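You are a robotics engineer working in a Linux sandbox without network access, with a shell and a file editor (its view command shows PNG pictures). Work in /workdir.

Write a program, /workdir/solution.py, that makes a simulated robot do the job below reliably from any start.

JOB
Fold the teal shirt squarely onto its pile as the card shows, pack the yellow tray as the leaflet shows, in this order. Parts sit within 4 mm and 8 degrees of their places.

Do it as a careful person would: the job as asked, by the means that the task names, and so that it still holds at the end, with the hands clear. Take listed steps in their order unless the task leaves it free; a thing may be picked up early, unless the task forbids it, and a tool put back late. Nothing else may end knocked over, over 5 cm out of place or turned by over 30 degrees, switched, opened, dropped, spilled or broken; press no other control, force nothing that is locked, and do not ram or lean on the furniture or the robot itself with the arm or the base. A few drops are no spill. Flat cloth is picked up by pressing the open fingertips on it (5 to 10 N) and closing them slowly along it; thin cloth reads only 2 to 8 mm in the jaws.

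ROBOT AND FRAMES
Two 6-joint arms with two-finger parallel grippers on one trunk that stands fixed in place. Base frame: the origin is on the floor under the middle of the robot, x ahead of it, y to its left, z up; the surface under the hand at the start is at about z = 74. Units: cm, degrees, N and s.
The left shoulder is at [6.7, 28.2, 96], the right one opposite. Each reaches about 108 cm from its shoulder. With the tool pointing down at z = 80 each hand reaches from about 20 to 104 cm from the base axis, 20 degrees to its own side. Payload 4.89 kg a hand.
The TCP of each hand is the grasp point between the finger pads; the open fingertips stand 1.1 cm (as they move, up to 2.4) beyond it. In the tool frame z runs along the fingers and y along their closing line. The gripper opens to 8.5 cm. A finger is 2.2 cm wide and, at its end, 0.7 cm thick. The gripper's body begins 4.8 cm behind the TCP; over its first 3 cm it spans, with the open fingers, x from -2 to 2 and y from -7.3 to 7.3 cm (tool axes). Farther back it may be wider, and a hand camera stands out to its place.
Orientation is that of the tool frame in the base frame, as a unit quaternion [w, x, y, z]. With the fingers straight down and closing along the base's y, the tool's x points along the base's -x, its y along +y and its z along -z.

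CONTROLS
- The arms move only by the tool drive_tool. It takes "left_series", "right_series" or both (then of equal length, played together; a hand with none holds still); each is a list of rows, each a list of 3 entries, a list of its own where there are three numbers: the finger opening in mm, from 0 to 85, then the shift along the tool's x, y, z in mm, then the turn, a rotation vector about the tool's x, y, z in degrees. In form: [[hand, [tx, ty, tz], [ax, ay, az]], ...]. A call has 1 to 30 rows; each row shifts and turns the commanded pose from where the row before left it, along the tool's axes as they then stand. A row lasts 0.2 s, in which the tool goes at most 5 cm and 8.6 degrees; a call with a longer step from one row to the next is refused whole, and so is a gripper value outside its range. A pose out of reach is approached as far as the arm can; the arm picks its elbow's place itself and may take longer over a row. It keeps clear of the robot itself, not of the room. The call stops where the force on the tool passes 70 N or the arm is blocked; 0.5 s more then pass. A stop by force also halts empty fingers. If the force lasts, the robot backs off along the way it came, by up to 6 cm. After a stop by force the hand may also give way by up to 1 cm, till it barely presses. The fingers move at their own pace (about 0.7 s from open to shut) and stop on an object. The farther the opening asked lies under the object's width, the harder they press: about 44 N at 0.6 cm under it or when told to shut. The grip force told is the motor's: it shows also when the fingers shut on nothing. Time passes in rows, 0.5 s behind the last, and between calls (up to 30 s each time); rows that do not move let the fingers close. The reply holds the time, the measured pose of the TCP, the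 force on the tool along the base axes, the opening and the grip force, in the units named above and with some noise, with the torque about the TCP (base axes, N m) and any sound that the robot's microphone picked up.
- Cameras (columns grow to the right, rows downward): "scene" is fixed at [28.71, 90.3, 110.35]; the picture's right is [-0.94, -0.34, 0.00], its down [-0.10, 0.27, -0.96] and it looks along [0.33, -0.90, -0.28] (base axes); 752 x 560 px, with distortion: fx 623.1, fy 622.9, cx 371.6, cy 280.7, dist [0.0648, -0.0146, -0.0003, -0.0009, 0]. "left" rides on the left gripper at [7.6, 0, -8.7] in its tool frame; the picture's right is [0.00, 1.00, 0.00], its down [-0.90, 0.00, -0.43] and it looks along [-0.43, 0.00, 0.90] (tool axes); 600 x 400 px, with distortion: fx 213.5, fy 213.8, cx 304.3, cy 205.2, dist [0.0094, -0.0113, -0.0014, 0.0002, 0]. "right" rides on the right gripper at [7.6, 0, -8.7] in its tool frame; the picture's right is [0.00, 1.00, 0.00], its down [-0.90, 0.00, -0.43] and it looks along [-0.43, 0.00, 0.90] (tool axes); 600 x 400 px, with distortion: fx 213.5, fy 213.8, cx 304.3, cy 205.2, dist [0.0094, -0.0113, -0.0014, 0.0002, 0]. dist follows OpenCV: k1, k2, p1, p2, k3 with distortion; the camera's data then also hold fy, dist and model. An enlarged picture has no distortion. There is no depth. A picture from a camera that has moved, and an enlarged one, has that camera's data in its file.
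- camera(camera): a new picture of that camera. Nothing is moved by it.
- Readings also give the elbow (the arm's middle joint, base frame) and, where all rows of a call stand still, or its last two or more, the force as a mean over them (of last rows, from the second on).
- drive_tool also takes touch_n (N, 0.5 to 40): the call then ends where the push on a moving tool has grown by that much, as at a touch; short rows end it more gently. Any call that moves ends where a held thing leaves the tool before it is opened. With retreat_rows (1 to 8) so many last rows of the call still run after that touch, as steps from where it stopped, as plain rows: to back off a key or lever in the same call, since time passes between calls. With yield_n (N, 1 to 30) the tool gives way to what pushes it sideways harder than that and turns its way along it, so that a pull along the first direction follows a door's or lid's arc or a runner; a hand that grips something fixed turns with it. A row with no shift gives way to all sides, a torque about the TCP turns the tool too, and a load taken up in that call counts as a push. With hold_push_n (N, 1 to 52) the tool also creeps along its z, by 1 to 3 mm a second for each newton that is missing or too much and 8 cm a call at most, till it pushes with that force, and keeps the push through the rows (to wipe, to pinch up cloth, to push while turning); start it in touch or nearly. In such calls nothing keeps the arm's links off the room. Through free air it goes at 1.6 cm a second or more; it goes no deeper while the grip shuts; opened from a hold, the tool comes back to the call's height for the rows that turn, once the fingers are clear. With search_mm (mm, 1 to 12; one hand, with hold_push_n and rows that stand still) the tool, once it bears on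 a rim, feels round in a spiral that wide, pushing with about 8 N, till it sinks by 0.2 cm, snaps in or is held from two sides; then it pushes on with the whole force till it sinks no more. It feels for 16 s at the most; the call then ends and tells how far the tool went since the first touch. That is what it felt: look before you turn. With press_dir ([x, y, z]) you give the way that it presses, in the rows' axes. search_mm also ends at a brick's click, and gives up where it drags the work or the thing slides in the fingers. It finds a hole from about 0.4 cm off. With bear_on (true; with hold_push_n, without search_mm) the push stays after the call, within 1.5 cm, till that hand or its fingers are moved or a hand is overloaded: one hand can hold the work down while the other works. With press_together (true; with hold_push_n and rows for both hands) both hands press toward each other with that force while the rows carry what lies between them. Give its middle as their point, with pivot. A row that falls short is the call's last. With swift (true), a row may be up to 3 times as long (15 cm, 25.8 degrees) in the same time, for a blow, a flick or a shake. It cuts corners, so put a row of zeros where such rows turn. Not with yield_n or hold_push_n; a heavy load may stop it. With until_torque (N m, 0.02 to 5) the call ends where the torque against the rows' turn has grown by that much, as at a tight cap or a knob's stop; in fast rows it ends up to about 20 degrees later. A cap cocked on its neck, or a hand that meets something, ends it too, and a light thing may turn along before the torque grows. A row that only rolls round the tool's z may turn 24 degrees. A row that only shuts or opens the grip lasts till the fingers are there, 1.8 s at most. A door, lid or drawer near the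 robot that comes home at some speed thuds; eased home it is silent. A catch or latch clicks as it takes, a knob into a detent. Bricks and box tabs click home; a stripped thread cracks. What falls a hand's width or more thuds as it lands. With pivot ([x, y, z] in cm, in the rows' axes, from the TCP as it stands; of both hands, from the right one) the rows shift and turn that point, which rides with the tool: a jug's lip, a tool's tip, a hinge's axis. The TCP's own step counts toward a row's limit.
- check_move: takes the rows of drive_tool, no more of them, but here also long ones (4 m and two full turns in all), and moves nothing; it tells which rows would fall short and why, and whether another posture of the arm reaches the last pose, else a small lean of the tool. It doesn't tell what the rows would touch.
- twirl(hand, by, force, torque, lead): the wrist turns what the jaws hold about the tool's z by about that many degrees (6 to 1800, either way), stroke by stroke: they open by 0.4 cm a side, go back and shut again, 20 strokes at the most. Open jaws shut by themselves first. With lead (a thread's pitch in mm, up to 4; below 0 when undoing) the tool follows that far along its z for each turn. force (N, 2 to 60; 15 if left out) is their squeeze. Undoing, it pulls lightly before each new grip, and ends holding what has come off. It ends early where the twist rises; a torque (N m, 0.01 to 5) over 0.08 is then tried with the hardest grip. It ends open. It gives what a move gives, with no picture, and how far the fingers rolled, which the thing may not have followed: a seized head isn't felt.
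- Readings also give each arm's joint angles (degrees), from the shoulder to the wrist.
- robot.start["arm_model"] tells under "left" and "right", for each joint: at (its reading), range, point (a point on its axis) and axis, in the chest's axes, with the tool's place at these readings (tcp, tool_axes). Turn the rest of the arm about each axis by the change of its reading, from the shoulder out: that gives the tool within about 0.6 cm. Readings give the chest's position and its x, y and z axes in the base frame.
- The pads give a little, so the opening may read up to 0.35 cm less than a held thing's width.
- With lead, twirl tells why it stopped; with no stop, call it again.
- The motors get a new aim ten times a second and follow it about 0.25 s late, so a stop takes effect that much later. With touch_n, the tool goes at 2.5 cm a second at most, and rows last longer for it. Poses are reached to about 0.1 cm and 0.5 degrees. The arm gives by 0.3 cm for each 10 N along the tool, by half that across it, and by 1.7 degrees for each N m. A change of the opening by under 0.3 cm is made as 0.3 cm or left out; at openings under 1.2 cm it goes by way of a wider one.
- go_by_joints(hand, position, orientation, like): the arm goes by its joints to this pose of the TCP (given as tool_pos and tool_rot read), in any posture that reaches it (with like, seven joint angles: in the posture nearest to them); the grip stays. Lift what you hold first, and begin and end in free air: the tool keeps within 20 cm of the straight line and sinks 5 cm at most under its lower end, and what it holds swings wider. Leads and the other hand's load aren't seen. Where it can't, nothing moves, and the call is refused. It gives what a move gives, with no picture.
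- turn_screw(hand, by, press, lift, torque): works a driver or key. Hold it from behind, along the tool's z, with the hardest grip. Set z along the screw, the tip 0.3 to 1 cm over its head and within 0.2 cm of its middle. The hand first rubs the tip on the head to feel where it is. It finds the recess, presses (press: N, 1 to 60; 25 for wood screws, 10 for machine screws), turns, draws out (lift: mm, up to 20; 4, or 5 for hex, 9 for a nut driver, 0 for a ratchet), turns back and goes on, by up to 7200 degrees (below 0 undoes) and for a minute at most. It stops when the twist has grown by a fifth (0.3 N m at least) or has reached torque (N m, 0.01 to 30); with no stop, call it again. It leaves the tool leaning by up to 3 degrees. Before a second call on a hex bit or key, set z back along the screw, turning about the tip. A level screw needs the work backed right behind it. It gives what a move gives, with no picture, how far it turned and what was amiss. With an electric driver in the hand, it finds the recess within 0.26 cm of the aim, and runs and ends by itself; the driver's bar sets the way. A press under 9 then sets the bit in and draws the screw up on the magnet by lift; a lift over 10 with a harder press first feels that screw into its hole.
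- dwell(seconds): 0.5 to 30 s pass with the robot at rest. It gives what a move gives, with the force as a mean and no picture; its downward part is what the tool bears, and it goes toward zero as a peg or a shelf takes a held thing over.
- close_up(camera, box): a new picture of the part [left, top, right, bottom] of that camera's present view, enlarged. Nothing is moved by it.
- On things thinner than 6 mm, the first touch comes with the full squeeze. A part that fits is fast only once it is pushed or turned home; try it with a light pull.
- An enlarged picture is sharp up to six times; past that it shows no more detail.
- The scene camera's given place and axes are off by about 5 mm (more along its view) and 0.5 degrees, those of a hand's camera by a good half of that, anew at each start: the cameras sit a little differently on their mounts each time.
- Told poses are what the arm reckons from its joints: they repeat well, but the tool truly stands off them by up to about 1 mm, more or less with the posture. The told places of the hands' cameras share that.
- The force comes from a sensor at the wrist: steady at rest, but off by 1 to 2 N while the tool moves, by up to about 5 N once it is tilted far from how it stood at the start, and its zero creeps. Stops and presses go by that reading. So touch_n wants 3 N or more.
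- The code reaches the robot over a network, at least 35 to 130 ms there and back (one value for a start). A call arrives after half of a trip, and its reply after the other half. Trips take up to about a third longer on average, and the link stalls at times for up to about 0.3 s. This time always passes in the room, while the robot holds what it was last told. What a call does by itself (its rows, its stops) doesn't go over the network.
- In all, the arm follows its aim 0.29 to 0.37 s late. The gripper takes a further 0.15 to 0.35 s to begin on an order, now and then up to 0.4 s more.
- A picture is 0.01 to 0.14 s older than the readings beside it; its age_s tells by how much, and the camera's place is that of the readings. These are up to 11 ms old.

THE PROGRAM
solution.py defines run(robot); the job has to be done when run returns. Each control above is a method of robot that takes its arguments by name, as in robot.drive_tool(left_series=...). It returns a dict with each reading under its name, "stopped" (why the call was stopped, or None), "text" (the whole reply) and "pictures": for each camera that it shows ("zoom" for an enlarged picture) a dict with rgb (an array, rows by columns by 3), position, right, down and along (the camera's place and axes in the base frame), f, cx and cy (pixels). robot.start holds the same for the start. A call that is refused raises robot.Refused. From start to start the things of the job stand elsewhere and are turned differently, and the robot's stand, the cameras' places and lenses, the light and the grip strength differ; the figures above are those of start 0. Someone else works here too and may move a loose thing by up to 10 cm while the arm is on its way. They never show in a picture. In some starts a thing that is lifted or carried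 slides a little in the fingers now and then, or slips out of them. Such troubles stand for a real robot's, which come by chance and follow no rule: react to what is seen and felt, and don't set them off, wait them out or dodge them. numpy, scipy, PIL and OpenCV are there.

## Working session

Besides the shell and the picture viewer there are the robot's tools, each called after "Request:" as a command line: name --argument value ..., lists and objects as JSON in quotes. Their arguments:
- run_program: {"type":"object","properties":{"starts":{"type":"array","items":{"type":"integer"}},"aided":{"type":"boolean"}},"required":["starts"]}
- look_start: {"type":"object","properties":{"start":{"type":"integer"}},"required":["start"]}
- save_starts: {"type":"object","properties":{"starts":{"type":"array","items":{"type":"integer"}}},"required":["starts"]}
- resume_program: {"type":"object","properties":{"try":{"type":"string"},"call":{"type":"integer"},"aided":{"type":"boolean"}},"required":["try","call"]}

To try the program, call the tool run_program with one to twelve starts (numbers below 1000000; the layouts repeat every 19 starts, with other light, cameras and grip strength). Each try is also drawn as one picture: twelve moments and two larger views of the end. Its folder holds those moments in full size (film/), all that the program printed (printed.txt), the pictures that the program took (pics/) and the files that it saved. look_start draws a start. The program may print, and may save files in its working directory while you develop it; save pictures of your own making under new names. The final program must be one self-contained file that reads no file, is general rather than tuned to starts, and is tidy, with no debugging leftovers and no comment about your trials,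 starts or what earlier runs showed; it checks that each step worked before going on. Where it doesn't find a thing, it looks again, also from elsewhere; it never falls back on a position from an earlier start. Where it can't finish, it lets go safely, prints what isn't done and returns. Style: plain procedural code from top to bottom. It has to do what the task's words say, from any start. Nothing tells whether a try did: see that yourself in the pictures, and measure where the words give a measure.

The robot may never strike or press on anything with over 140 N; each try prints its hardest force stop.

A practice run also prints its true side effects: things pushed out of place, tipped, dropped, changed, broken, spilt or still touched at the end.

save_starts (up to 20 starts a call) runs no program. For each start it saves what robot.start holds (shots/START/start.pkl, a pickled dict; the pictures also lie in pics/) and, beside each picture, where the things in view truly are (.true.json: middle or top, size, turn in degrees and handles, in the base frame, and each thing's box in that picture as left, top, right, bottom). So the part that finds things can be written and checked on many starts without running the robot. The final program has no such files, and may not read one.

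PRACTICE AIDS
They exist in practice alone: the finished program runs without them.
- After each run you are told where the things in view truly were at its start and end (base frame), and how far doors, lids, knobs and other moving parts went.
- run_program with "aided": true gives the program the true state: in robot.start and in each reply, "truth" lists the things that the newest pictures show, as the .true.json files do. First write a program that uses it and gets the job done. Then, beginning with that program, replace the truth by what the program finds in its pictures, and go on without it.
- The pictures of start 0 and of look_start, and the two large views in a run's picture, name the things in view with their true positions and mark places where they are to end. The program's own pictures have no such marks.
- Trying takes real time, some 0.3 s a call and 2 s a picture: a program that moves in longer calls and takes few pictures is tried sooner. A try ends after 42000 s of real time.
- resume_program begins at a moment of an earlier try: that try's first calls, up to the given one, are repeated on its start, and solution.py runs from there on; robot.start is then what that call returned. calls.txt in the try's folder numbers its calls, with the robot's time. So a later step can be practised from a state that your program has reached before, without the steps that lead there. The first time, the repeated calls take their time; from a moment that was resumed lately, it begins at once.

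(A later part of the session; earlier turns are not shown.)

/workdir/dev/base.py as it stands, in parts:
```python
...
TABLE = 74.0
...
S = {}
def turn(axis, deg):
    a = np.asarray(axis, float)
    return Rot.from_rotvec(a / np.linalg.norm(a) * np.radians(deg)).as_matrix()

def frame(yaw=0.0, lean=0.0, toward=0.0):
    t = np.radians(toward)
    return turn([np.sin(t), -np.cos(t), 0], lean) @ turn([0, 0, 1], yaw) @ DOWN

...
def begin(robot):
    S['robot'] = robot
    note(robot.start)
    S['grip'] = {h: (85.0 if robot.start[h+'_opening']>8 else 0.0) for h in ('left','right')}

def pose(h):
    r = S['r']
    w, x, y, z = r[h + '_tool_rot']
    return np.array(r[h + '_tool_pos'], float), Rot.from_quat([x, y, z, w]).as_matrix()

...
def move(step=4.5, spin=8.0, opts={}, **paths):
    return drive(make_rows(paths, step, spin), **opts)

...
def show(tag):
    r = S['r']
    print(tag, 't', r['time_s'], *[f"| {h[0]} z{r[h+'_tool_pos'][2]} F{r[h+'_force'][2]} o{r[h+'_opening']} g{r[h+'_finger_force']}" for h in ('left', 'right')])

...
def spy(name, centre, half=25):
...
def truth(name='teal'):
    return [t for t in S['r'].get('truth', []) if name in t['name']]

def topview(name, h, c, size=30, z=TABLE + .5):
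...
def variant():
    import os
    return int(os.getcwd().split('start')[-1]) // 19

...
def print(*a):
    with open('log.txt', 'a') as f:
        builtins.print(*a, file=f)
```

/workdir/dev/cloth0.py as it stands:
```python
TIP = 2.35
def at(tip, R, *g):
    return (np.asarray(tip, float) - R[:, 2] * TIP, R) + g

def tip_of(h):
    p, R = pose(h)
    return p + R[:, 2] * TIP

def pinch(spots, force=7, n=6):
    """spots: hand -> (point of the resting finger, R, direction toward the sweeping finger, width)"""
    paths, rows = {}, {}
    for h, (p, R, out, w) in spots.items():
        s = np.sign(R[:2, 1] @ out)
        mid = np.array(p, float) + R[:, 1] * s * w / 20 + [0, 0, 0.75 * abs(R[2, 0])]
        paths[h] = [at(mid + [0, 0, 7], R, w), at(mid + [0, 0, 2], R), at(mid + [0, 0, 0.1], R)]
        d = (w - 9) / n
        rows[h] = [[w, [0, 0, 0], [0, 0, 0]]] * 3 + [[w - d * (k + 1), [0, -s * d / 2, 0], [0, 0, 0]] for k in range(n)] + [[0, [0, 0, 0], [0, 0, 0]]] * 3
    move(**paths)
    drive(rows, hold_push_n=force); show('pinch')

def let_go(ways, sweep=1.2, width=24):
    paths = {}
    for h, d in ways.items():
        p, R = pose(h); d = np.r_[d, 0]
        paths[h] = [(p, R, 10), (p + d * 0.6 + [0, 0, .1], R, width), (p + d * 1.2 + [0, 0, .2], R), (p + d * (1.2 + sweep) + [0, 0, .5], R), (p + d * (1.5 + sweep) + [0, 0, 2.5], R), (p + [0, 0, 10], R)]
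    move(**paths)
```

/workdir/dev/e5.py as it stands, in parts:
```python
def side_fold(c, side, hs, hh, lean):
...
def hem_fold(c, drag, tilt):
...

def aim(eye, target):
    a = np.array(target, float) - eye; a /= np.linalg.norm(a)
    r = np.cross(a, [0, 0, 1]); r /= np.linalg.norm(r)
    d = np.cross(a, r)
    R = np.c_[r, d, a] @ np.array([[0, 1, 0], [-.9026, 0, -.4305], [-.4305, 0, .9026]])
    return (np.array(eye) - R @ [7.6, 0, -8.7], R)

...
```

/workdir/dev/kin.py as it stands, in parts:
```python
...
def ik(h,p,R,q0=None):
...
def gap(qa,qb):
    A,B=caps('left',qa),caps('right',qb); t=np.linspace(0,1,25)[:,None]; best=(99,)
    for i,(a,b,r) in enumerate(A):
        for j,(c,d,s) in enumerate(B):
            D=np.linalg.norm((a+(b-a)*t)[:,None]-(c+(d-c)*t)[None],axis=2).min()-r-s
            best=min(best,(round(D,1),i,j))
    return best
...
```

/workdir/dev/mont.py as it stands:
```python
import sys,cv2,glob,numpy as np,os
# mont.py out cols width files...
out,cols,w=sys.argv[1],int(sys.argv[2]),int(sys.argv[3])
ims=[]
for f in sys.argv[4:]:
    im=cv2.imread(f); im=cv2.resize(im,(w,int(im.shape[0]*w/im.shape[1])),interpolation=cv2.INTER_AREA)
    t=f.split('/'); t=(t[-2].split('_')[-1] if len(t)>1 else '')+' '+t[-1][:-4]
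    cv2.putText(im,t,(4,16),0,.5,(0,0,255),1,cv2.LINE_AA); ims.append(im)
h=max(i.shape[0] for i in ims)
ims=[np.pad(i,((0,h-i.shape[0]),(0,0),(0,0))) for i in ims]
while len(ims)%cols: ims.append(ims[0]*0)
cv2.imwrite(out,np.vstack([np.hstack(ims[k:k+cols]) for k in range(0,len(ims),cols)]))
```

View /workdir/tmp/m.png

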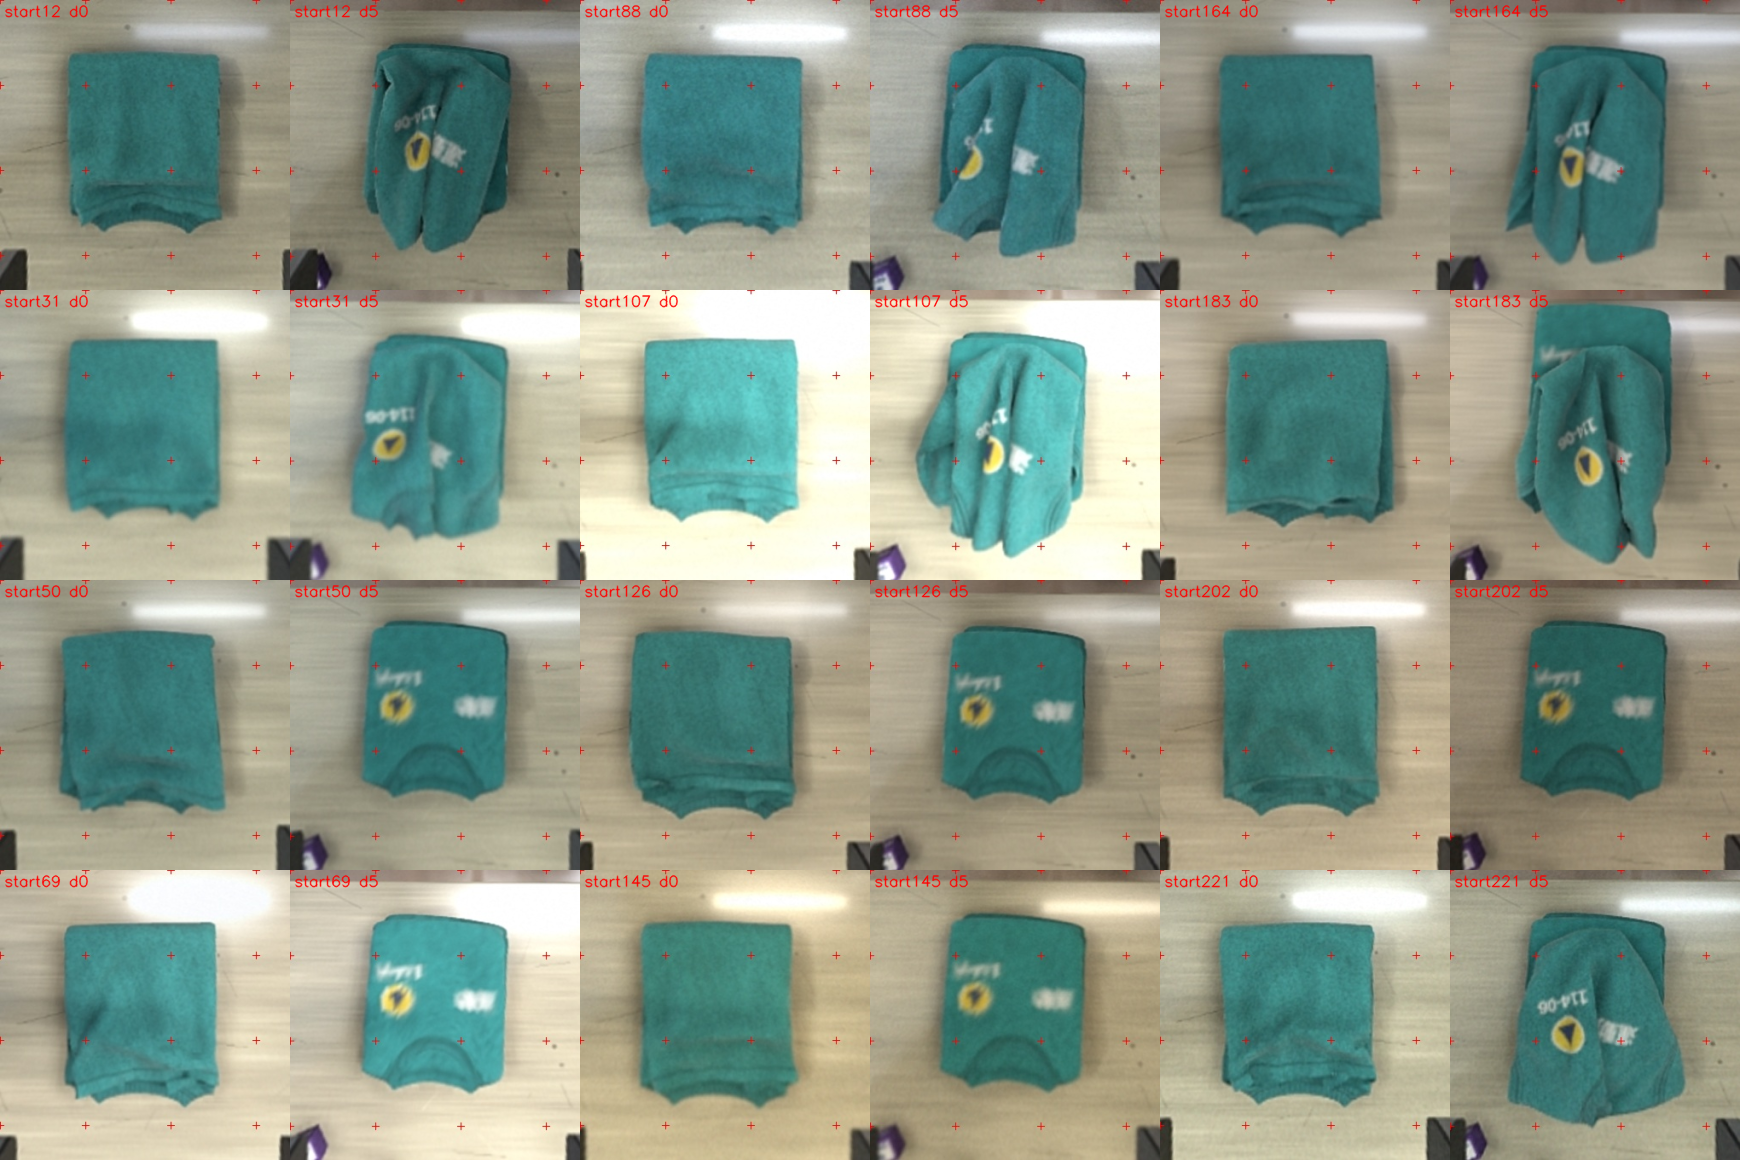

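```bash
cd /workdir; python3 -c "
import mujoco; print(mujoco.__version__)"; python3 --version; nproc; free -g | head -2; cat runs/008_start50/log.txt | tail -20
```

```text
3.10.0
Python 3.13.15
2
               total        used        free      shared  buff/cache   available
Mem:               3           0           3           0           0           3
pinch t 12.1 | l z76.68 F7.3 o0.3 g9.0 | r z76.66 F6.9 o0.41 g23.4
pinch t 39.9 | l z76.68 F7.1 o0.41 g23.6 | r z76.66 F8.2 o0.33 g9.1
pinch t 58.8 | l z76.96 F8.1 o0.33 g23.9 | r z77.01 F7.6 o0.33 g24.0
d0 [([[69.4, -2.6, 74.6], [68.9, 2.8, 74.7], [60.5, -3.6, 75.6], [60.7, 4.2, 75.4]], [69.3, -1.0, 74.2], 77.7)]
  note: ['left hand out of reach, approached as far as the arm can: row 12 (row 12: joint 6 at its end (1 is at the shoulder); short by 0.8 cm and 6.0 degrees)']
  note: ['left hand out of reach, approached as far as the arm can: row 1 (row 1: joint 6 at its end (1 is at the shoulder); short by 2.1 cm and 7.0 degrees)']
  note: ['left hand out of reach, approached as far as the arm can: row 2 (row 2: joint 6 at its end (1 is at the shoulder); short by 0.0 cm and 0.0 degrees)']
pinch t 84.5 | l z93.66 F-2.0 o4.22 g0.0 | r z96.82 F0.3 o4.25 g0.0
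  note: ['left hand out of reach, approached as far as the arm can: row 1 (row 1: joint 6 at its end (1 is at the shoulder); short by 2.4 cm and 8.0 degrees)']
  note: ['left hand out of reach, approached as far as the arm can: row 1 (row 1: joint 6 at its end (1 is at the shoulder); short by 1.8 cm and 1.0 degrees)']
  note: ['left hand out of reach, approached as far as the arm can: row 4 (row 4: joint 6 at its end (1 is at the shoulder); short by 2.1 cm and 1.0 degrees)']
d1 [([[69.4, -2.6, 74.6], [68.9, 2.8, 74.7], [60.5, -3.6, 75.6], [60.7, 4.2, 75.4]], [69.3, -1.0, 74.2], 77.7)]
pinch t 101.5 | l z93.92 F-1.4 o8.51 g0.0 | r z76.45 F8.7 o0.0 g18.2
d2 [([58.3, -0.6, 75.3], 77.7)]
d3 [([58.3, -0.6, 75.3], 77.7)]
laid t 119.7 | l z93.9 F-2.7 o8.51 g0.2 | r z81.57 F0.8 o0.0 g18.2
  note: ["right hand out of reach, approached as far as the arm can: row 3 (row 3: the arm would meet the robot's body; short by 1.0 cm and 0.0 degrees)"]
d4 [([58.3, -0.6, 75.3], 77.7)]
d5 [([[69.4, -2.6, 74.6], [68.9, 2.8, 74.7], [60.5, -3.6, 75.6], [60.7, 4.2, 75.4]], [69.3, -1.0, 74.2], 77.7)]
912.8245449066162
```

```bash
cd /workdir/dev; python3 - <<'E'
s=open('e5.py').read()
open('fold.py','w').write(s[:s.index('def aim(')])
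E
cat > e6.py <<'E'
def tipmove(paths, **kw):
    return move(**{h: [at(p, R) for p, R in v] for h, v in paths.items()}, **kw)

def flip(x0, yc, pile, us, depth, short, tilt, look):
    ang = pile['yaw'] + 90
    P = np.r_[pile['centre'][:2], 78.2]
    R0 = {'left': frame(0, 20, 0), 'right': frame(0, 0, 0)}
    ye = yc - 9.2
    w = depth * 10 + 15
    move(**{h: [at([x0 + us[h], ye + 1, 88], R0[h], w)] for h in us})
    pinch({h: ((x0 + us[h] + 1.6 * abs(R0[h][2, 0]), ye + depth, TABLE + 1.2), R0[h], (0, -1), w) for h in us})
    L = 18.4 - depth
    a = {h: tip_of(h) for h in us}
    Z = lambda k: turn([0, 0, 1], ang * k)
    X = lambda d: turn([1, 0, 0], -d)
    c0 = np.array([x0 + 11.5, ye + depth, 74.6]); off = {h: a[h] - c0 for h in us}
    top = P + Z(1) @ [0, -9.2 + short, L + 1.5]
    way = []
    for k in np.linspace(0, 1, 7)[1:]:
        way.append((c0 + [0, 7 * k, (top[2] - c0[2]) * k], 0, 0))
    c1 = way[-1][0]
    n = int(np.linalg.norm(top - c1) / 3) + 1
    for k in np.linspace(0, 1, n + 1)[1:]:
        k = .5 * k + .5 * (.5 - .5 * np.cos(np.pi * k))
        way.append((c1 + (top - c1) * k, k, tilt * k))
    m = len(way)
    way.append(way[-1])
    for k in np.linspace(0, 1, 10)[1:]:
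        way.append((P + Z(1) @ [0, -9.2 + short + (L + .5) * k, 2 + (L - 2) * (1 - k ** 1.4) - 1.5 * k * (short > 4)], 1, tilt))
    def go(way):
        tipmove({h: [(c + Z(k) @ off[h], Z(k) @ X(t) @ R0[h]) for c, k, t in way] for h in us}, step=5, spin=8.5)
    if look:
        go(way[:m]); spy('d1', top - [0, 0, 8], 22); go(way[m:])
    else:
        go(way)
    show('laid')
    e = Z(1)[:, 1]
    paths = {}
    for h in us:
        p, R = pose(h)
        paths[h] = [(p, R, 12), (p, R, 26), (p, R), (p, R), (p + e * 2, R), (p + e * 4, R), (p + e * 6 + [0, 0, 1], R), (p + e * 10 + [0, 0, 9], R)]
    move(**paths)
    move(left=[(pose('left')[0] + [0, 25, 8], frame(), 85)])
    move(right=[(pose('right')[0] + [0, 0, 8], frame(), 85)])
    return P, Z(1)

def tow(P, Z, short, lift):
    R = Z @ frame()
    e = Z[:, 1]
    move(right=[at(P + Z @ [0, -9.2 + short, 12], R, 45)])
    pinch({'right': (P + Z @ [0, -9.2 + short + 3, 1.4], R, -e[:2], 45)})
    a = tip_of('right')
    move(right=[at(a - e * short * k + [0, 0, lift * min(1, 4 * k)], R) for k in np.linspace(0, 1, 13)[1:]] + [at(a - e * short + [0, 0, .5], R)])
    let_go({'right': -e[:2]})

def final(name, P):
    move(right=[(P - [3, 0, -28], frame(), 85)])
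    topview(name, 'right', P, 20, 80.5)

def run(robot):
    import time
    t0=time.time()
    begin(robot); S['scene']=robot.start['pictures']['scene']
    V=variant()
    c=truth()[0]['centre'][:2]; xc, yc = c
    pile=dict(centre=(56.6,-36.4),yaw=-93)
    side_fold(c,1,'left','right',0)
    F=frame(0,0,0)
    move(left=[([xc-15,yc+30,95],F)],right=[([xc-25,yc-30,95],F)])
    side_fold(c,-1,'right','left',0)
    move(left=[([xc-20,yc+25,95],F)],right=[([xc,yc-25,95],F)])
    drag=14
    hem_fold(c,drag,20)
    x0 = xc - drag - 1.6
    move(left=[(pose('left')[0]+[0,10,6],pose('left')[1]),([x0,yc+35,100],F,85)], right=[(pose('right')[0]+[0,-5,6],pose('right')[1]),([x0+8,yc,103],F,85)])
    topview('d0','right',(x0+11,yc),20,76.5)
    move(right=[([x0+22,yc-10,98],F)])
    us,depth=[({'left':2.5,'right':19},2.8),({'left':2.5,'right':19},3.8),({'left':2.0,'right':16},3.8)][V%3]
    short=[0,9][V//3%2]
    P,Z=flip(x0,yc,pile,us,depth,short,55,V//6%2)
    final('d2',P)
    if short:
        tow(P,Z,short,1.5)
        final('d3',P)
    print(time.time()-t0)
E
cat base.py cloth0.py fold.py e6.py > ../solution.py
cat > ../tmp/t2.py <<'E'
import sys; sys.path.insert(0,'/workdir/dev')
from kin import *
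from builtins import print
def at(tip,R): return np.array(tip)-R[:,2]*2.35,R
for (x,y,z,t) in [(52,-6,75,0),(45,-45,95,55),(45,-30,80,55)]:
  for ul,ur in ((2.5,19),(2,16)):
    X=turn([1,0,0],-t)
    qa,ea=ik('left',*at([x+ul,y,z],X@frame(0,20,0))); qb,eb=ik('right',*at([x+ur,y,z],X@frame()))
    print(qa,qb,round(ea,2),round(eb,2),gap(qa,qb))
E
python3 ../tmp/t2.py
```

```text
[ 38.16  40.16   0.   102.78 158.91 102.2   36.44] [ 18.59  47.64   0.    78.44 126.08  90.    18.58] 0.0 0.0 (np.float64(6.0), 3, 6)
[ 38.45  39.87   0.   103.37 159.15 102.28  36.72] [ 19.37  44.76   0.    84.14 128.91  90.    19.36] 0.0 0.0 (np.float64(3.5), 3, 6)
[ 53.61  53.06   0.    68.63 178.45  79.54  69.75] [  5.21  24.83   0.   101.2  118.63 144.67   9.03] 0.0 0.0 (np.float64(5.3), 3, 0)
[ 53.93  52.79   0.    69.17 178.76  79.81  69.93] [  5.49  21.54   0.   106.12 119.88 144.63   9.51] 0.0 0.0 (np.float64(3.4), 3, 1)
[ 45.13  54.99   0.    96.12 206.69  72.5   64.89] [ 18.67  42.94   0.    92.08 110.45 140.9   30.5 ] 0.0 0.0 (np.float64(6.0), 3, 6)
[ 45.48  54.82   0.    96.61 207.07  72.78  65.1 ] [ 19.55  40.39   0.    96.95 111.81 140.53  31.75] 0.0 0.0 (np.float64(3.5), 3, 6)
```

Request:
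run_program --starts '[12,31,50,69,88,107,126,145,164]' --aided true

```text
start 12: the program ran to its end; ended at 106 s after 30 calls; force stops 0; side effects: none; picture: runs/009_start12/film.png
truly, at the start (base frame, cm): teal sports shirt middle [67.4, 0.0, 74.2], its own corners (two of the hem, then the upper outer ends) [[44.2, -16.7, 74.2], [44.3, 16.6, 74.2], [78.9, 25.2, 74.3], [78.9, -25.3, 74.3]], the middle of its top edge [87.7, 0.0, 74.2], 100% lying open; sports tray middle [54.2, 35.5, 74.6], turned -104.0 degrees; sock roll middle [69.5, 33.0, 75.7], turned -87.0 degrees; wristband middle [76.2, 47.0, 75.6], turned -166.0 degrees; pin tin middle [76.7, 39.0, 75.3], turned 173.0 degrees; swim cap box middle [57.2, 56.2, 75.3], turned 8.0 degrees; lace packet middle [83.7, -42.2, 75.2], turned -150.0 degrees; whistle box middle [76.5, -54.4, 75.3], turned -66.0 degrees; folded sports shirt middle [56.6, -36.4, 77.1], turned -93.0 degrees; folded sports shirt middle [56.5, -36.4, 75.0], turned -96.0 degrees; tray leaflet middle [99.8, 38.8, 87.3], turned -91.0 degrees
truly, at the end (base frame, cm): teal sports shirt middle [54.9, -36.6, 79.9], its own corners (two of the hem, then the upper outer ends) [[66.0, -34.8, 79.4], [64.8, -34.1, 78.3], [61.8, -37.8, 79.4], [57.0, -43.4, 79.4]], the middle of its top edge [65.3, -40.7, 79.8], 23% lying open; sports tray middle [54.2, 35.5, 74.6], turned -104.0 degrees; sock roll middle [69.5, 33.0, 75.7], turned -87.0 degrees; wristband middle [76.2, 47.0, 75.6], turned -166.0 degrees; pin tin middle [76.7, 39.0, 75.3], turned 173.0 degrees; swim cap box middle [57.2, 56.2, 75.3], turned 8.0 degrees; lace packet middle [83.7, -42.2, 75.2], turned -150.0 degrees; whistle box middle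 [76.5, -54.4, 75.3], turned -66.0 degrees; folded sports shirt middle [56.6, -36.4, 77.1], turned -93.0 degrees; folded sports shirt middle [56.5, -36.4, 75.0], turned -96.0 degrees

start 31: the program ran to its end; ended at 104 s after 30 calls; force stops 0; side effects: none; picture: runs/009_start31/film.png
truly, at the start (base frame, cm): teal sports shirt middle [67.4, 0.0, 74.2], its own corners (two of the hem, then the upper outer ends) [[44.2, -16.7, 74.2], [44.3, 16.6, 74.2], [78.9, 25.2, 74.3], [78.9, -25.3, 74.3]], the middle of its top edge [87.7, 0.0, 74.2], 100% lying open; sports tray middle [54.2, 35.5, 74.6], turned -104.0 degrees; sock roll middle [69.5, 33.0, 75.7], turned -87.0 degrees; wristband middle [76.2, 47.0, 75.6], turned -166.0 degrees; pin tin middle [76.7, 39.0, 75.3], turned 173.0 degrees; swim cap box middle [57.2, 56.2, 75.3], turned 8.0 degrees; lace packet middle [83.7, -42.2, 75.2], turned -150.0 degrees; whistle box middle [76.5, -54.4, 75.3], turned -66.0 degrees; folded sports shirt middle [56.6, -36.4, 77.1], turned -93.0 degrees; folded sports shirt middle [56.5, -36.4, 75.0], turned -96.0 degrees; folding card middle [100.4, -14.0, 87.3], turned -90.0 degrees
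truly, at the end (base frame, cm): teal sports shirt middle [54.8, -36.3, 79.9], its own corners (two of the hem, then the upper outer ends) [[65.9, -35.5, 79.2], [64.5, -33.4, 78.3], [61.5, -38.9, 79.0], [58.2, -42.5, 79.2]], the middle of its top edge [64.8, -41.4, 79.5], 22% lying open; sports tray middle [54.2, 35.5, 74.6], turned -104.0 degrees; sock roll middle [69.5, 33.0, 75.7], turned -87.0 degrees; wristband middle [76.2, 47.0, 75.6], turned -166.0 degrees; pin tin middle [76.7, 39.0, 75.3], turned 173.0 degrees; swim cap box middle [57.2, 56.2, 75.3], turned 8.0 degrees; lace packet middle [83.7, -42.2, 75.2], turned -150.0 degrees; whistle box middle [76.5, -54.4, 75.3], turned -66.0 degrees; folded sports shirt middle [56.6, -36.4, 77.1], turned -93.0 degrees; folded sports shirt middle [56.5, -36.4, 75.0], turned -96.0 degrees

start 50: the program ran to its end; ended at 99 s after 30 calls; force stops 0; side effects: none; picture: runs/009_start50/film.png
truly, at the start (base frame, cm): teal sports shirt middle [67.4, 0.0, 74.2], its own corners (two of the hem, then the upper outer ends) [[44.2, -16.7, 74.2], [44.3, 16.6, 74.2], [78.9, 25.2, 74.3], [78.9, -25.3, 74.3]], the middle of its top edge [87.7, 0.0, 74.2], 100% lying open; sports tray middle [54.2, 35.5, 74.6], turned -104.0 degrees; sock roll middle [69.5, 33.0, 75.7], turned -87.0 degrees; wristband middle [76.2, 47.0, 75.6], turned -166.0 degrees; pin tin middle [76.7, 39.0, 75.3], turned 173.0 degrees; swim cap box middle [57.2, 56.2, 75.3], turned 8.0 degrees; lace packet middle [83.7, -42.2, 75.2], turned -150.0 degrees; whistle box middle [76.5, -54.4, 75.3], turned -66.0 degrees; folded sports shirt middle [56.6, -36.4, 77.1], turned -93.0 degrees; folded sports shirt middle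 [56.5, -36.4, 75.0], turned -96.0 degrees
truly, at the end (base frame, cm): teal sports shirt middle [55.5, -36.1, 79.8], its own corners (two of the hem, then the upper outer ends) [[64.8, -34.9, 79.6], [64.8, -34.6, 78.3], [62.2, -40.7, 79.7], [58.1, -41.6, 81.0]], the middle of its top edge [65.8, -37.6, 78.6], 23% lying open; sports tray middle [54.2, 35.5, 74.6], turned -104.0 degrees; sock roll middle [69.5, 33.0, 75.7], turned -87.0 degrees; wristband middle [76.2, 47.0, 75.6], turned -166.0 degrees; pin tin middle [76.7, 39.0, 75.3], turned 173.0 degrees; swim cap box middle [57.2, 56.2, 75.3], turned 8.0 degrees; lace packet middle [83.7, -42.2, 75.2], turned -150.0 degrees; whistle box middle [76.5, -54.4, 75.3], turned -66.0 degrees; folded sports shirt middle [56.6, -36.4, 77.1], turned -93.0 degrees; folded sports shirt middle [56.5, -36.4, 75.0], turned -96.0 degrees

start 69: the program ran to its end; ended at 105 s after 36 calls; force stops 0; side effects: none; picture: runs/009_start69/film.png
truly, at the start (base frame, cm): teal sports shirt middle [67.4, 0.0, 74.2], its own corners (two of the hem, then the upper outer ends) [[44.2, -16.7, 74.2], [44.3, 16.6, 74.2], [78.9, 25.2, 74.3], [78.9, -25.3, 74.3]], the middle of its top edge [87.7, 0.0, 74.2], 100% lying open; sports tray middle [54.2, 35.5, 74.6], turned -104.0 degrees; sock roll middle [69.5, 33.0, 75.7], turned -87.0 degrees; wristband middle [76.2, 47.0, 75.6], turned -166.0 degrees; pin tin middle [76.7, 39.0, 75.3], turned 173.0 degrees; swim cap box middle [57.2, 56.2, 75.3], turned 8.0 degrees; lace packet middle [83.7, -42.2, 75.2], turned -150.0 degrees; whistle box middle [76.5, -54.4, 75.3], turned -66.0 degrees; folded sports shirt middle [56.6, -36.4, 77.1], turned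 -93.0 degrees; folded sports shirt middle [56.5, -36.4, 75.0], turned -96.0 degrees
truly, at the end (base frame, cm): teal sports shirt middle [55.6, -25.7, 77.9], its own corners (two of the hem, then the upper outer ends) [[65.9, -25.1, 76.9], [64.3, -23.4, 74.2], [61.6, -25.2, 76.5], [57.7, -32.3, 78.6]], the middle of its top edge [66.0, -30.5, 79.5], 20% lying open; sports tray middle [54.2, 35.5, 74.6], turned -104.0 degrees; sock roll middle [69.5, 33.0, 75.7], turned -87.0 degrees; wristband middle [76.2, 47.0, 75.6], turned -166.0 degrees; pin tin middle [76.7, 39.0, 75.3], turned 173.0 degrees; swim cap box middle [57.2, 56.2, 75.3], turned 8.0 degrees; lace packet middle [83.7, -42.2, 75.2], turned -150.0 degrees; whistle box middle [76.5, -54.4, 75.3], turned -66.0 degrees; folded sports shirt middle [56.6, -36.4, 77.1], turned -93.0 degrees; folded sports shirt middle [56.5, -36.4, 75.0], turned -96.0 degrees

start 88: the program ran to its end; ended at 109 s after 36 calls; force stops 0; side effects: none; picture: runs/009_start88/film.png
truly, at the start (base frame, cm): teal sports shirt middle [67.4, 0.0, 74.2], its own corners (two of the hem, then the upper outer ends) [[44.2, -16.7, 74.2], [44.3, 16.6, 74.2], [78.9, 25.2, 74.3], [78.9, -25.3, 74.3]], the middle of its top edge [87.7, 0.0, 74.2], 100% lying open; sports tray middle [54.2, 35.5, 74.6], turned -104.0 degrees; sock roll middle [69.5, 33.0, 75.7], turned -87.0 degrees; wristband middle [76.2, 47.0, 75.6], turned -166.0 degrees; pin tin middle [76.7, 39.0, 75.3], turned 173.0 degrees; swim cap box middle [57.2, 56.2, 75.3], turned 8.0 degrees; lace packet middle [83.7, -42.2, 75.2], turned -150.0 degrees; whistle box middle [76.5, -54.4, 75.3], turned -66.0 degrees; folded sports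 shirt middle [56.6, -36.4, 77.1], turned -93.0 degrees; folded sports shirt middle [56.5, -36.4, 75.0], turned -96.0 degrees; folding card middle [100.4, -14.0, 87.3], turned -90.0 degrees
truly, at the end (base frame, cm): teal sports shirt middle [56.3, -25.4, 77.7], its own corners (two of the hem, then the upper outer ends) [[67.0, -25.8, 76.5], [65.3, -24.9, 74.1], [55.7, -25.9, 78.1], [58.5, -31.7, 78.7]], the middle of its top edge [67.0, -28.1, 79.8], 19% lying open; sports tray middle [54.2, 35.5, 74.6], turned -104.0 degrees; sock roll middle [69.5, 33.0, 75.7], turned -87.0 degrees; wristband middle [76.2, 47.0, 75.6], turned -166.0 degrees; pin tin middle [76.7, 39.0, 75.3], turned 173.0 degrees; swim cap box middle [57.2, 56.2, 75.3], turned 8.0 degrees; lace packet middle [83.7, -42.2, 75.2], turned -150.0 degrees; whistle box middle [76.5, -54.4, 75.3], turned -66.0 degrees; folded sports shirt middle [56.6, -36.4, 77.1], turned -93.0 degrees; folded sports shirt middle [56.5, -36.4, 75.0], turned -96.0 degrees

start 107: the program ran to its end; ended at 97 s after 36 calls; force stops 0; side effects: none; picture: runs/009_start107/film.png
truly, at the start (base frame, cm): teal sports shirt middle [67.4, 0.0, 74.2], its own corners (two of the hem, then the upper outer ends) [[44.2, -16.7, 74.2], [44.3, 16.6, 74.2], [78.9, 25.2, 74.3], [78.9, -25.3, 74.3]], the middle of its top edge [87.7, 0.0, 74.2], 100% lying open; sports tray middle [54.2, 35.5, 74.6], turned -104.0 degrees; sock roll middle [69.5, 33.0, 75.7], turned -87.0 degrees; wristband middle [76.2, 47.0, 75.6], turned -166.0 degrees; pin tin middle [76.7, 39.0, 75.3], turned 173.0 degrees; swim cap box middle [57.2, 56.2, 75.3], turned 8.0 degrees; lace packet middle [83.7, -42.2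, 75.2], turned -150.0 degrees; whistle box middle [76.5, -54.4, 75.3], turned -66.0 degrees; folded sports shirt middle [56.6, -36.4, 77.1], turned -93.0 degrees; folded sports shirt middle [56.5, -36.4, 75.0], turned -96.0 degrees
truly, at the end (base frame, cm): teal sports shirt middle [55.7, -24.8, 77.4], its own corners (two of the hem, then the upper outer ends) [[64.3, -19.1, 74.9], [65.1, -24.3, 74.2], [57.0, -26.3, 78.5], [58.3, -30.0, 80.5]], the middle of its top edge [67.0, -26.9, 77.9], 22% lying open; sports tray middle [54.2, 35.5, 74.6], turned -104.0 degrees; sock roll middle [69.5, 33.0, 75.7], turned -87.0 degrees; wristband middle [76.2, 47.0, 75.6], turned -166.0 degrees; pin tin middle [76.7, 39.0, 75.3], turned 173.0 degrees; swim cap box middle [57.2, 56.2, 75.3], turned 8.0 degrees; lace packet middle [83.7, -42.2, 75.2], turned -150.0 degrees; whistle box middle [76.5, -54.4, 75.3], turned -66.0 degrees; folded sports shirt middle [56.6, -36.4, 77.1], turned -93.0 degrees; folded sports shirt middle [56.5, -36.4, 75.0], turned -96.0 degrees

start 126: the program ran to its end; ended at 93 s after 31 calls; force stops 0; side effects: none; picture: runs/009_start126/film.png
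truly, at the start (base frame, cm): teal sports shirt middle [67.4, 0.0, 74.2], its own corners (two of the hem, then the upper outer ends) [[44.3, -16.7, 74.2], [44.3, 16.6, 74.2], [78.9, 25.2, 74.3], [78.9, -25.2, 74.3]], the middle of its top edge [87.7, 0.0, 74.2], 100% lying open; sports tray middle [54.1, 35.6, 74.6], turned -104.0 degrees; sock roll middle [69.5, 33.0, 75.7], turned -87.0 degrees; wristband middle [76.2, 47.0, 75.6], turned -166.0 degrees; pin tin middle [76.7, 39.0, 75.3], turned 173.0 degrees; swim cap box middle [57.1, 56.2, 75.3], turned 8.0 degrees; lace packet middle [83.7, -42.2, 75.2], turned -150.0 degrees; whistle box middle [76.5, -54.3, 75.3], turned -66.0 degrees; folded sports shirt middle [56.7, -36.4, 77.1], turned -93.0 degrees; folded sports shirt middle [56.5, -36.3, 75.0], turned -96.0 degrees; tray leaflet middle [99.8, 38.9, 87.3], turned -91.0 degrees
truly, at the end (base frame, cm): teal sports shirt middle [53.7, -36.5, 80.1], its own corners (two of the hem, then the upper outer ends) [[67.4, -31.3, 79.0], [64.7, -30.4, 78.3], [61.0, -36.2, 78.6], [52.6, -40.9, 78.7]], the middle of its top edge [58.4, -46.7, 77.9], 25% lying open; sports tray middle [54.1, 35.6, 74.6], turned -104.0 degrees; sock roll middle [69.5, 33.0, 75.7], turned -87.0 degrees; wristband middle [76.2, 47.0, 75.6], turned -166.0 degrees; pin tin middle [76.7, 39.0, 75.3], turned 173.0 degrees; swim cap box middle [57.1, 56.2, 75.3], turned 8.0 degrees; lace packet middle [83.7, -42.2, 75.2], turned -150.0 degrees; whistle box middle [76.5, -54.3, 75.3], turned -66.0 degrees; folded sports shirt middle [56.6, -36.4, 77.1], turned -93.0 degrees; folded sports shirt middle [56.5, -36.3, 75.0], turned -96.0 degrees

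start 145: the program ran to its end; ended at 90 s after 31 calls; force stops 0; side effects: none; picture: runs/009_start145/film.png
truly, at the start (base frame, cm): teal sports shirt middle [67.4, 0.0, 74.2], its own corners (two of the hem, then the upper outer ends) [[44.2, -16.7, 74.2], [44.3, 16.6, 74.2], [78.9, 25.2, 74.3], [78.9, -25.3, 74.3]], the middle of its top edge [87.7, 0.0, 74.2], 100% lying open; sports tray middle [54.2, 35.5, 74.6], turned -104.0 degrees; sock roll middle [69.5, 33.0, 75.7], turned -87.0 degrees; wristband middle [76.2, 47.0, 75.6], turned -166.0 degrees; pin tin middle [76.7, 39.0, 75.3], turned 173.0 degrees; swim cap box middle [57.2, 56.2, 75.3], turned 8.0 degrees; lace packet middle [83.7, -42.2, 75.2], turned -150.0 degrees; whistle box middle [76.5, -54.4, 75.3], turned -66.0 degrees; folded sports shirt middle [56.6, -36.4, 77.1], turned -93.0 degrees; folded sports shirt middle [56.5, -36.4, 75.0], turned -96.0 degrees
truly, at the end (base frame, cm): teal sports shirt middle [50.6, -37.1, 80.1], its own corners (two of the hem, then the upper outer ends) [[65.5, -35.0, 79.8], [66.0, -33.5, 78.3], [52.5, -39.8, 81.5], [47.6, -35.8, 79.1]], the middle of its top edge [54.1, -34.7, 78.3], 21% lying open; sports tray middle [54.2, 35.5, 74.6], turned -104.0 degrees; sock roll middle [69.5, 33.0, 75.7], turned -87.0 degrees; wristband middle [76.2, 47.0, 75.6], turned -166.0 degrees; pin tin middle [76.7, 39.0, 75.3], turned 173.0 degrees; swim cap box middle [57.2, 56.2, 75.3], turned 8.0 degrees; lace packet middle [83.7, -42.2, 75.2], turned -150.0 degrees; whistle box middle [76.5, -54.4, 75.3], turned -66.0 degrees; folded sports shirt middle [56.6, -36.4, 77.1], turned -93.0 degrees; folded sports shirt middle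 [56.5, -36.4, 75.0], turned -96.0 degrees

start 164: the program ran to its end; ended at 102 s after 31 calls; force stops 0; side effects: none; picture: runs/009_start164/film.png
truly, at the start (base frame, cm): teal sports shirt middle [67.4, 0.0, 74.2], its own corners (two of the hem, then the upper outer ends) [[44.2, -16.7, 74.2], [44.3, 16.6, 74.2], [78.9, 25.2, 74.3], [78.9, -25.3, 74.3]], the middle of its top edge [87.7, 0.0, 74.2], 100% lying open; sports tray middle [54.2, 35.5, 74.6], turned -104.0 degrees; sock roll middle [69.5, 33.0, 75.7], turned -87.0 degrees; wristband middle [76.2, 47.0, 75.6], turned -166.0 degrees; pin tin middle [76.7, 39.0, 75.3], turned 173.0 degrees; swim cap box middle [57.2, 56.2, 75.3], turned 8.0 degrees; lace packet middle [83.7, -42.2, 75.2], turned -150.0 degrees; whistle box middle [76.5, -54.4, 75.3], turned -66.0 degrees; folded sports shirt middle [56.6, -36.4, 77.1], turned -93.0 degrees; folded sports shirt middle [56.5, -36.4, 75.0], turned -96.0 degrees
truly, at the end (base frame, cm): teal sports shirt middle [49.1, -37.9, 79.8], its own corners (two of the hem, then the upper outer ends) [[64.9, -34.1, 80.1], [65.0, -35.1, 78.4], [48.7, -40.2, 80.4], [43.9, -39.6, 77.6]], the middle of its top edge [50.4, -35.5, 78.3], 24% lying open; sports tray middle [54.2, 35.5, 74.6], turned -104.0 degrees; sock roll middle [69.5, 33.0, 75.7], turned -87.0 degrees; wristband middle [76.2, 47.0, 75.6], turned -166.0 degrees; pin tin middle [76.7, 39.0, 75.3], turned 173.0 degrees; swim cap box middle [57.2, 56.2, 75.3], turned 8.0 degrees; lace packet middle [83.7, -42.2, 75.2], turned -150.0 degrees; whistle box middle [76.5, -54.4, 75.3], turned -66.0 degrees; folded sports shirt middle [56.6, -36.4, 77.1], turned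 -93.0 degrees; folded sports shirt middle [56.5, -36.4, 75.0], turned -96.0 degrees
```

```bash
cd /workdir; f=""; for s in 12 31 50; do f="$f runs/009_start$s/d0.jpg runs/009_start$s/d2.jpg"; done; for s in 69 88 107; do f="$f runs/009_start$s/d2.jpg runs/009_start$s/d3.jpg"; done;  for s in 126 145 164; do f="$f runs/009_start$s/d1.jpg runs/009_start$s/d2.jpg"; done; python3 dev/mont.py tmp/m.png 6 300 $f; for s in 12 31 50 69 88 126; do cut -c1-150 runs/009_start$s/log.txt | grep -v '^d[0-9]' | tail -n +4; done
```

```text
pinch t 82.4 | l z77.38 F7.0 o0.35 g23.2 | r z77.04 F8.1 o0.35 g32.7
laid t 91.2 | l z81.58 F-0.5 o0.35 g23.1 | r z81.36 F0.9 o0.32 g32.3
959.5949144363403
pinch t 85.1 | l z77.38 F7.1 o0.53 g25.6 | r z77.1 F7.2 o0.63 g20.6
laid t 92.8 | l z81.74 F-1.3 o0.49 g23.7 | r z81.49 F0.0 o0.59 g19.5
1037.4381456375122
pinch t 81.7 | l z77.31 F7.9 o0.78 g22.8 | r z77.25 F7.7 o0.78 g20.8
laid t 89.6 | l z81.46 F-1.2 o0.67 g21.3 | r z81.7 F0.5 o0.7 g20.2
1027.580332994461
pinch t 73.5 | l z77.3 F6.0 o0.44 g24.7 | r z77.12 F6.9 o0.84 g3.2
laid t 80.1 | l z80.0 F1.4 o0.35 g25.2 | r z79.93 F-1.2 o0.44 g22.4
pinch t 97.1 | l z97.14 F0.0 o8.51 g0.0 | r z80.43 F0.4 o0.0 g20.2
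895.4338204860687
pinch t 74.1 | l z77.36 F7.0 o0.6 g20.6 | r z77.21 F8.0 o0.75 g19.4
laid t 80.6 | l z80.07 F-1.6 o0.48 g18.2 | r z79.92 F-0.8 o0.64 g16.1
pinch t 101.3 | l z97.18 F0.1 o8.52 g0.0 | r z80.48 F1.8 o0.0 g23.7
995.8616764545441
pinch t 70.4 | l z77.24 F6.5 o0.62 g11.2 | r z76.98 F8.3 o0.43 g26.9
laid t 78.5 | l z81.98 F1.1 o0.43 g26.5 | r z81.54 F-1.0 o0.39 g27.0
885.6218116283417
```

View /workdir/tmp/m.png

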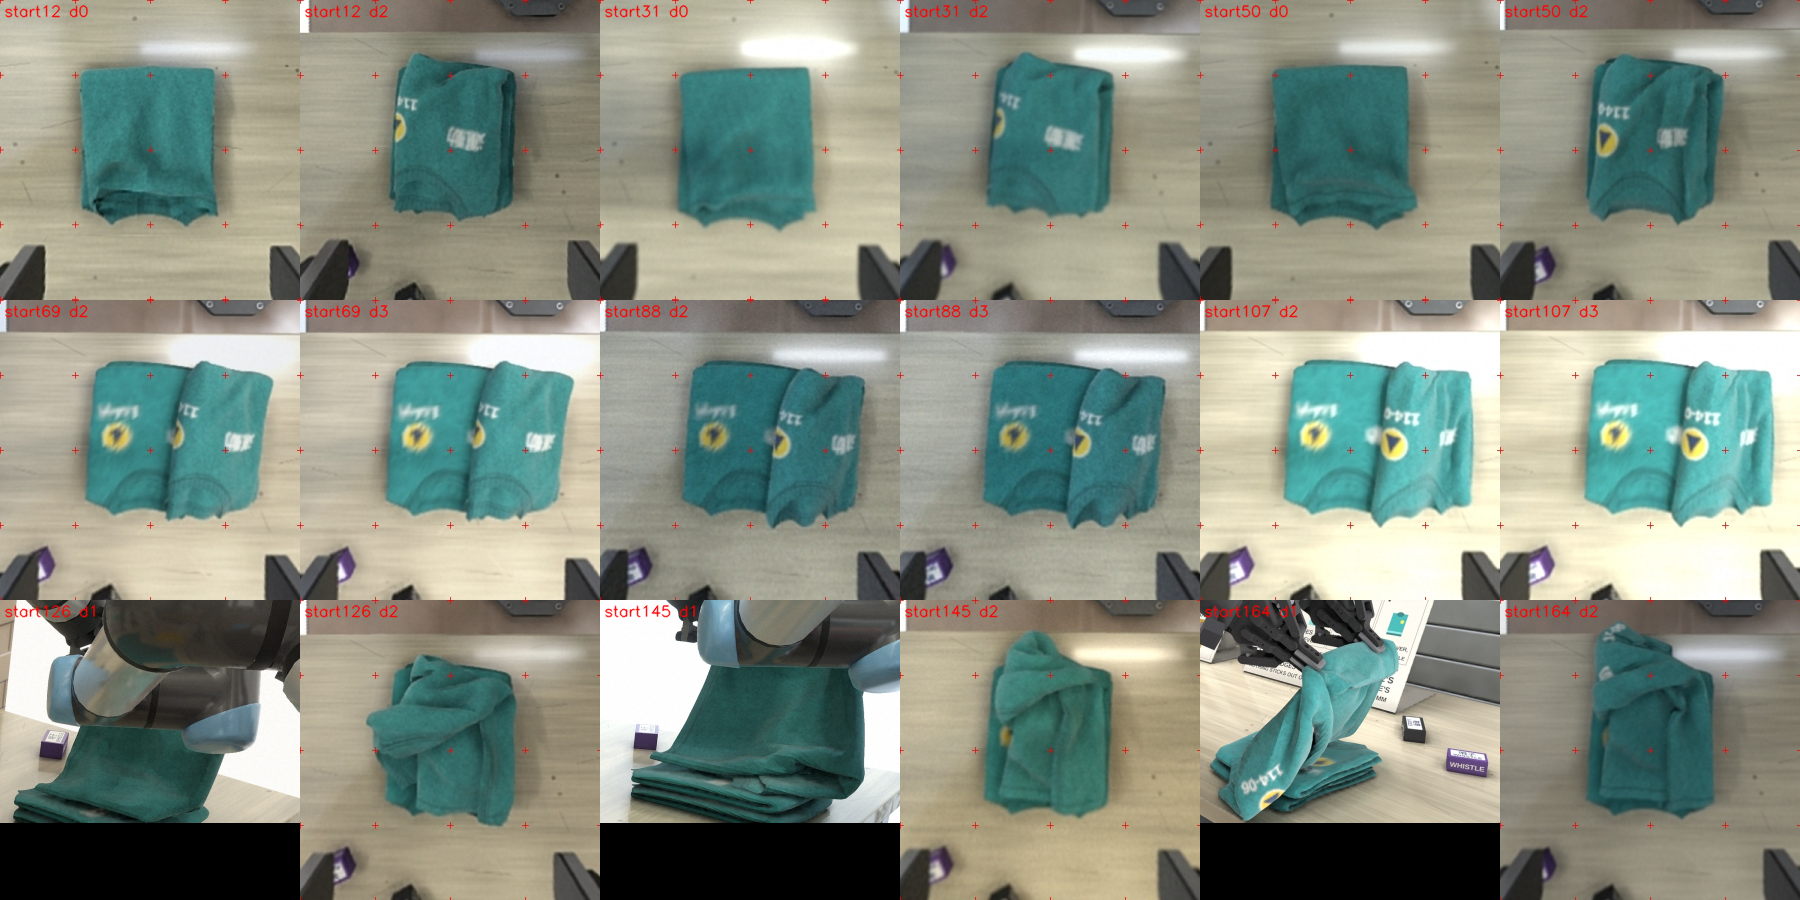

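```bash
cd /workdir; ls runs/009_start50/film runs/009_start50/pics; python3 dev/mont.py tmp/m.png 3 560 runs/009_start50/d2.jpg runs/009_start12/d2.jpg runs/009_start107/d2.jpg $(ls runs/009_start50/film/* | tail -5 | head -3)
```

```text
runs/009_start50/film:
00_0s.png
01_8s.png
02_25s.png
03_36s.png
04_42s.png
05_48s.png
06_60s.png
07_67s.png
08_72s.png
09_78s.png
10_95s.png
11_99s.png

runs/009_start50/pics:
000_left.json
000_left.png
000_right.json
000_right.png
000_scene.json
000_scene.png
028_right.json
028_right.png
043_right.json
043_right.png
```

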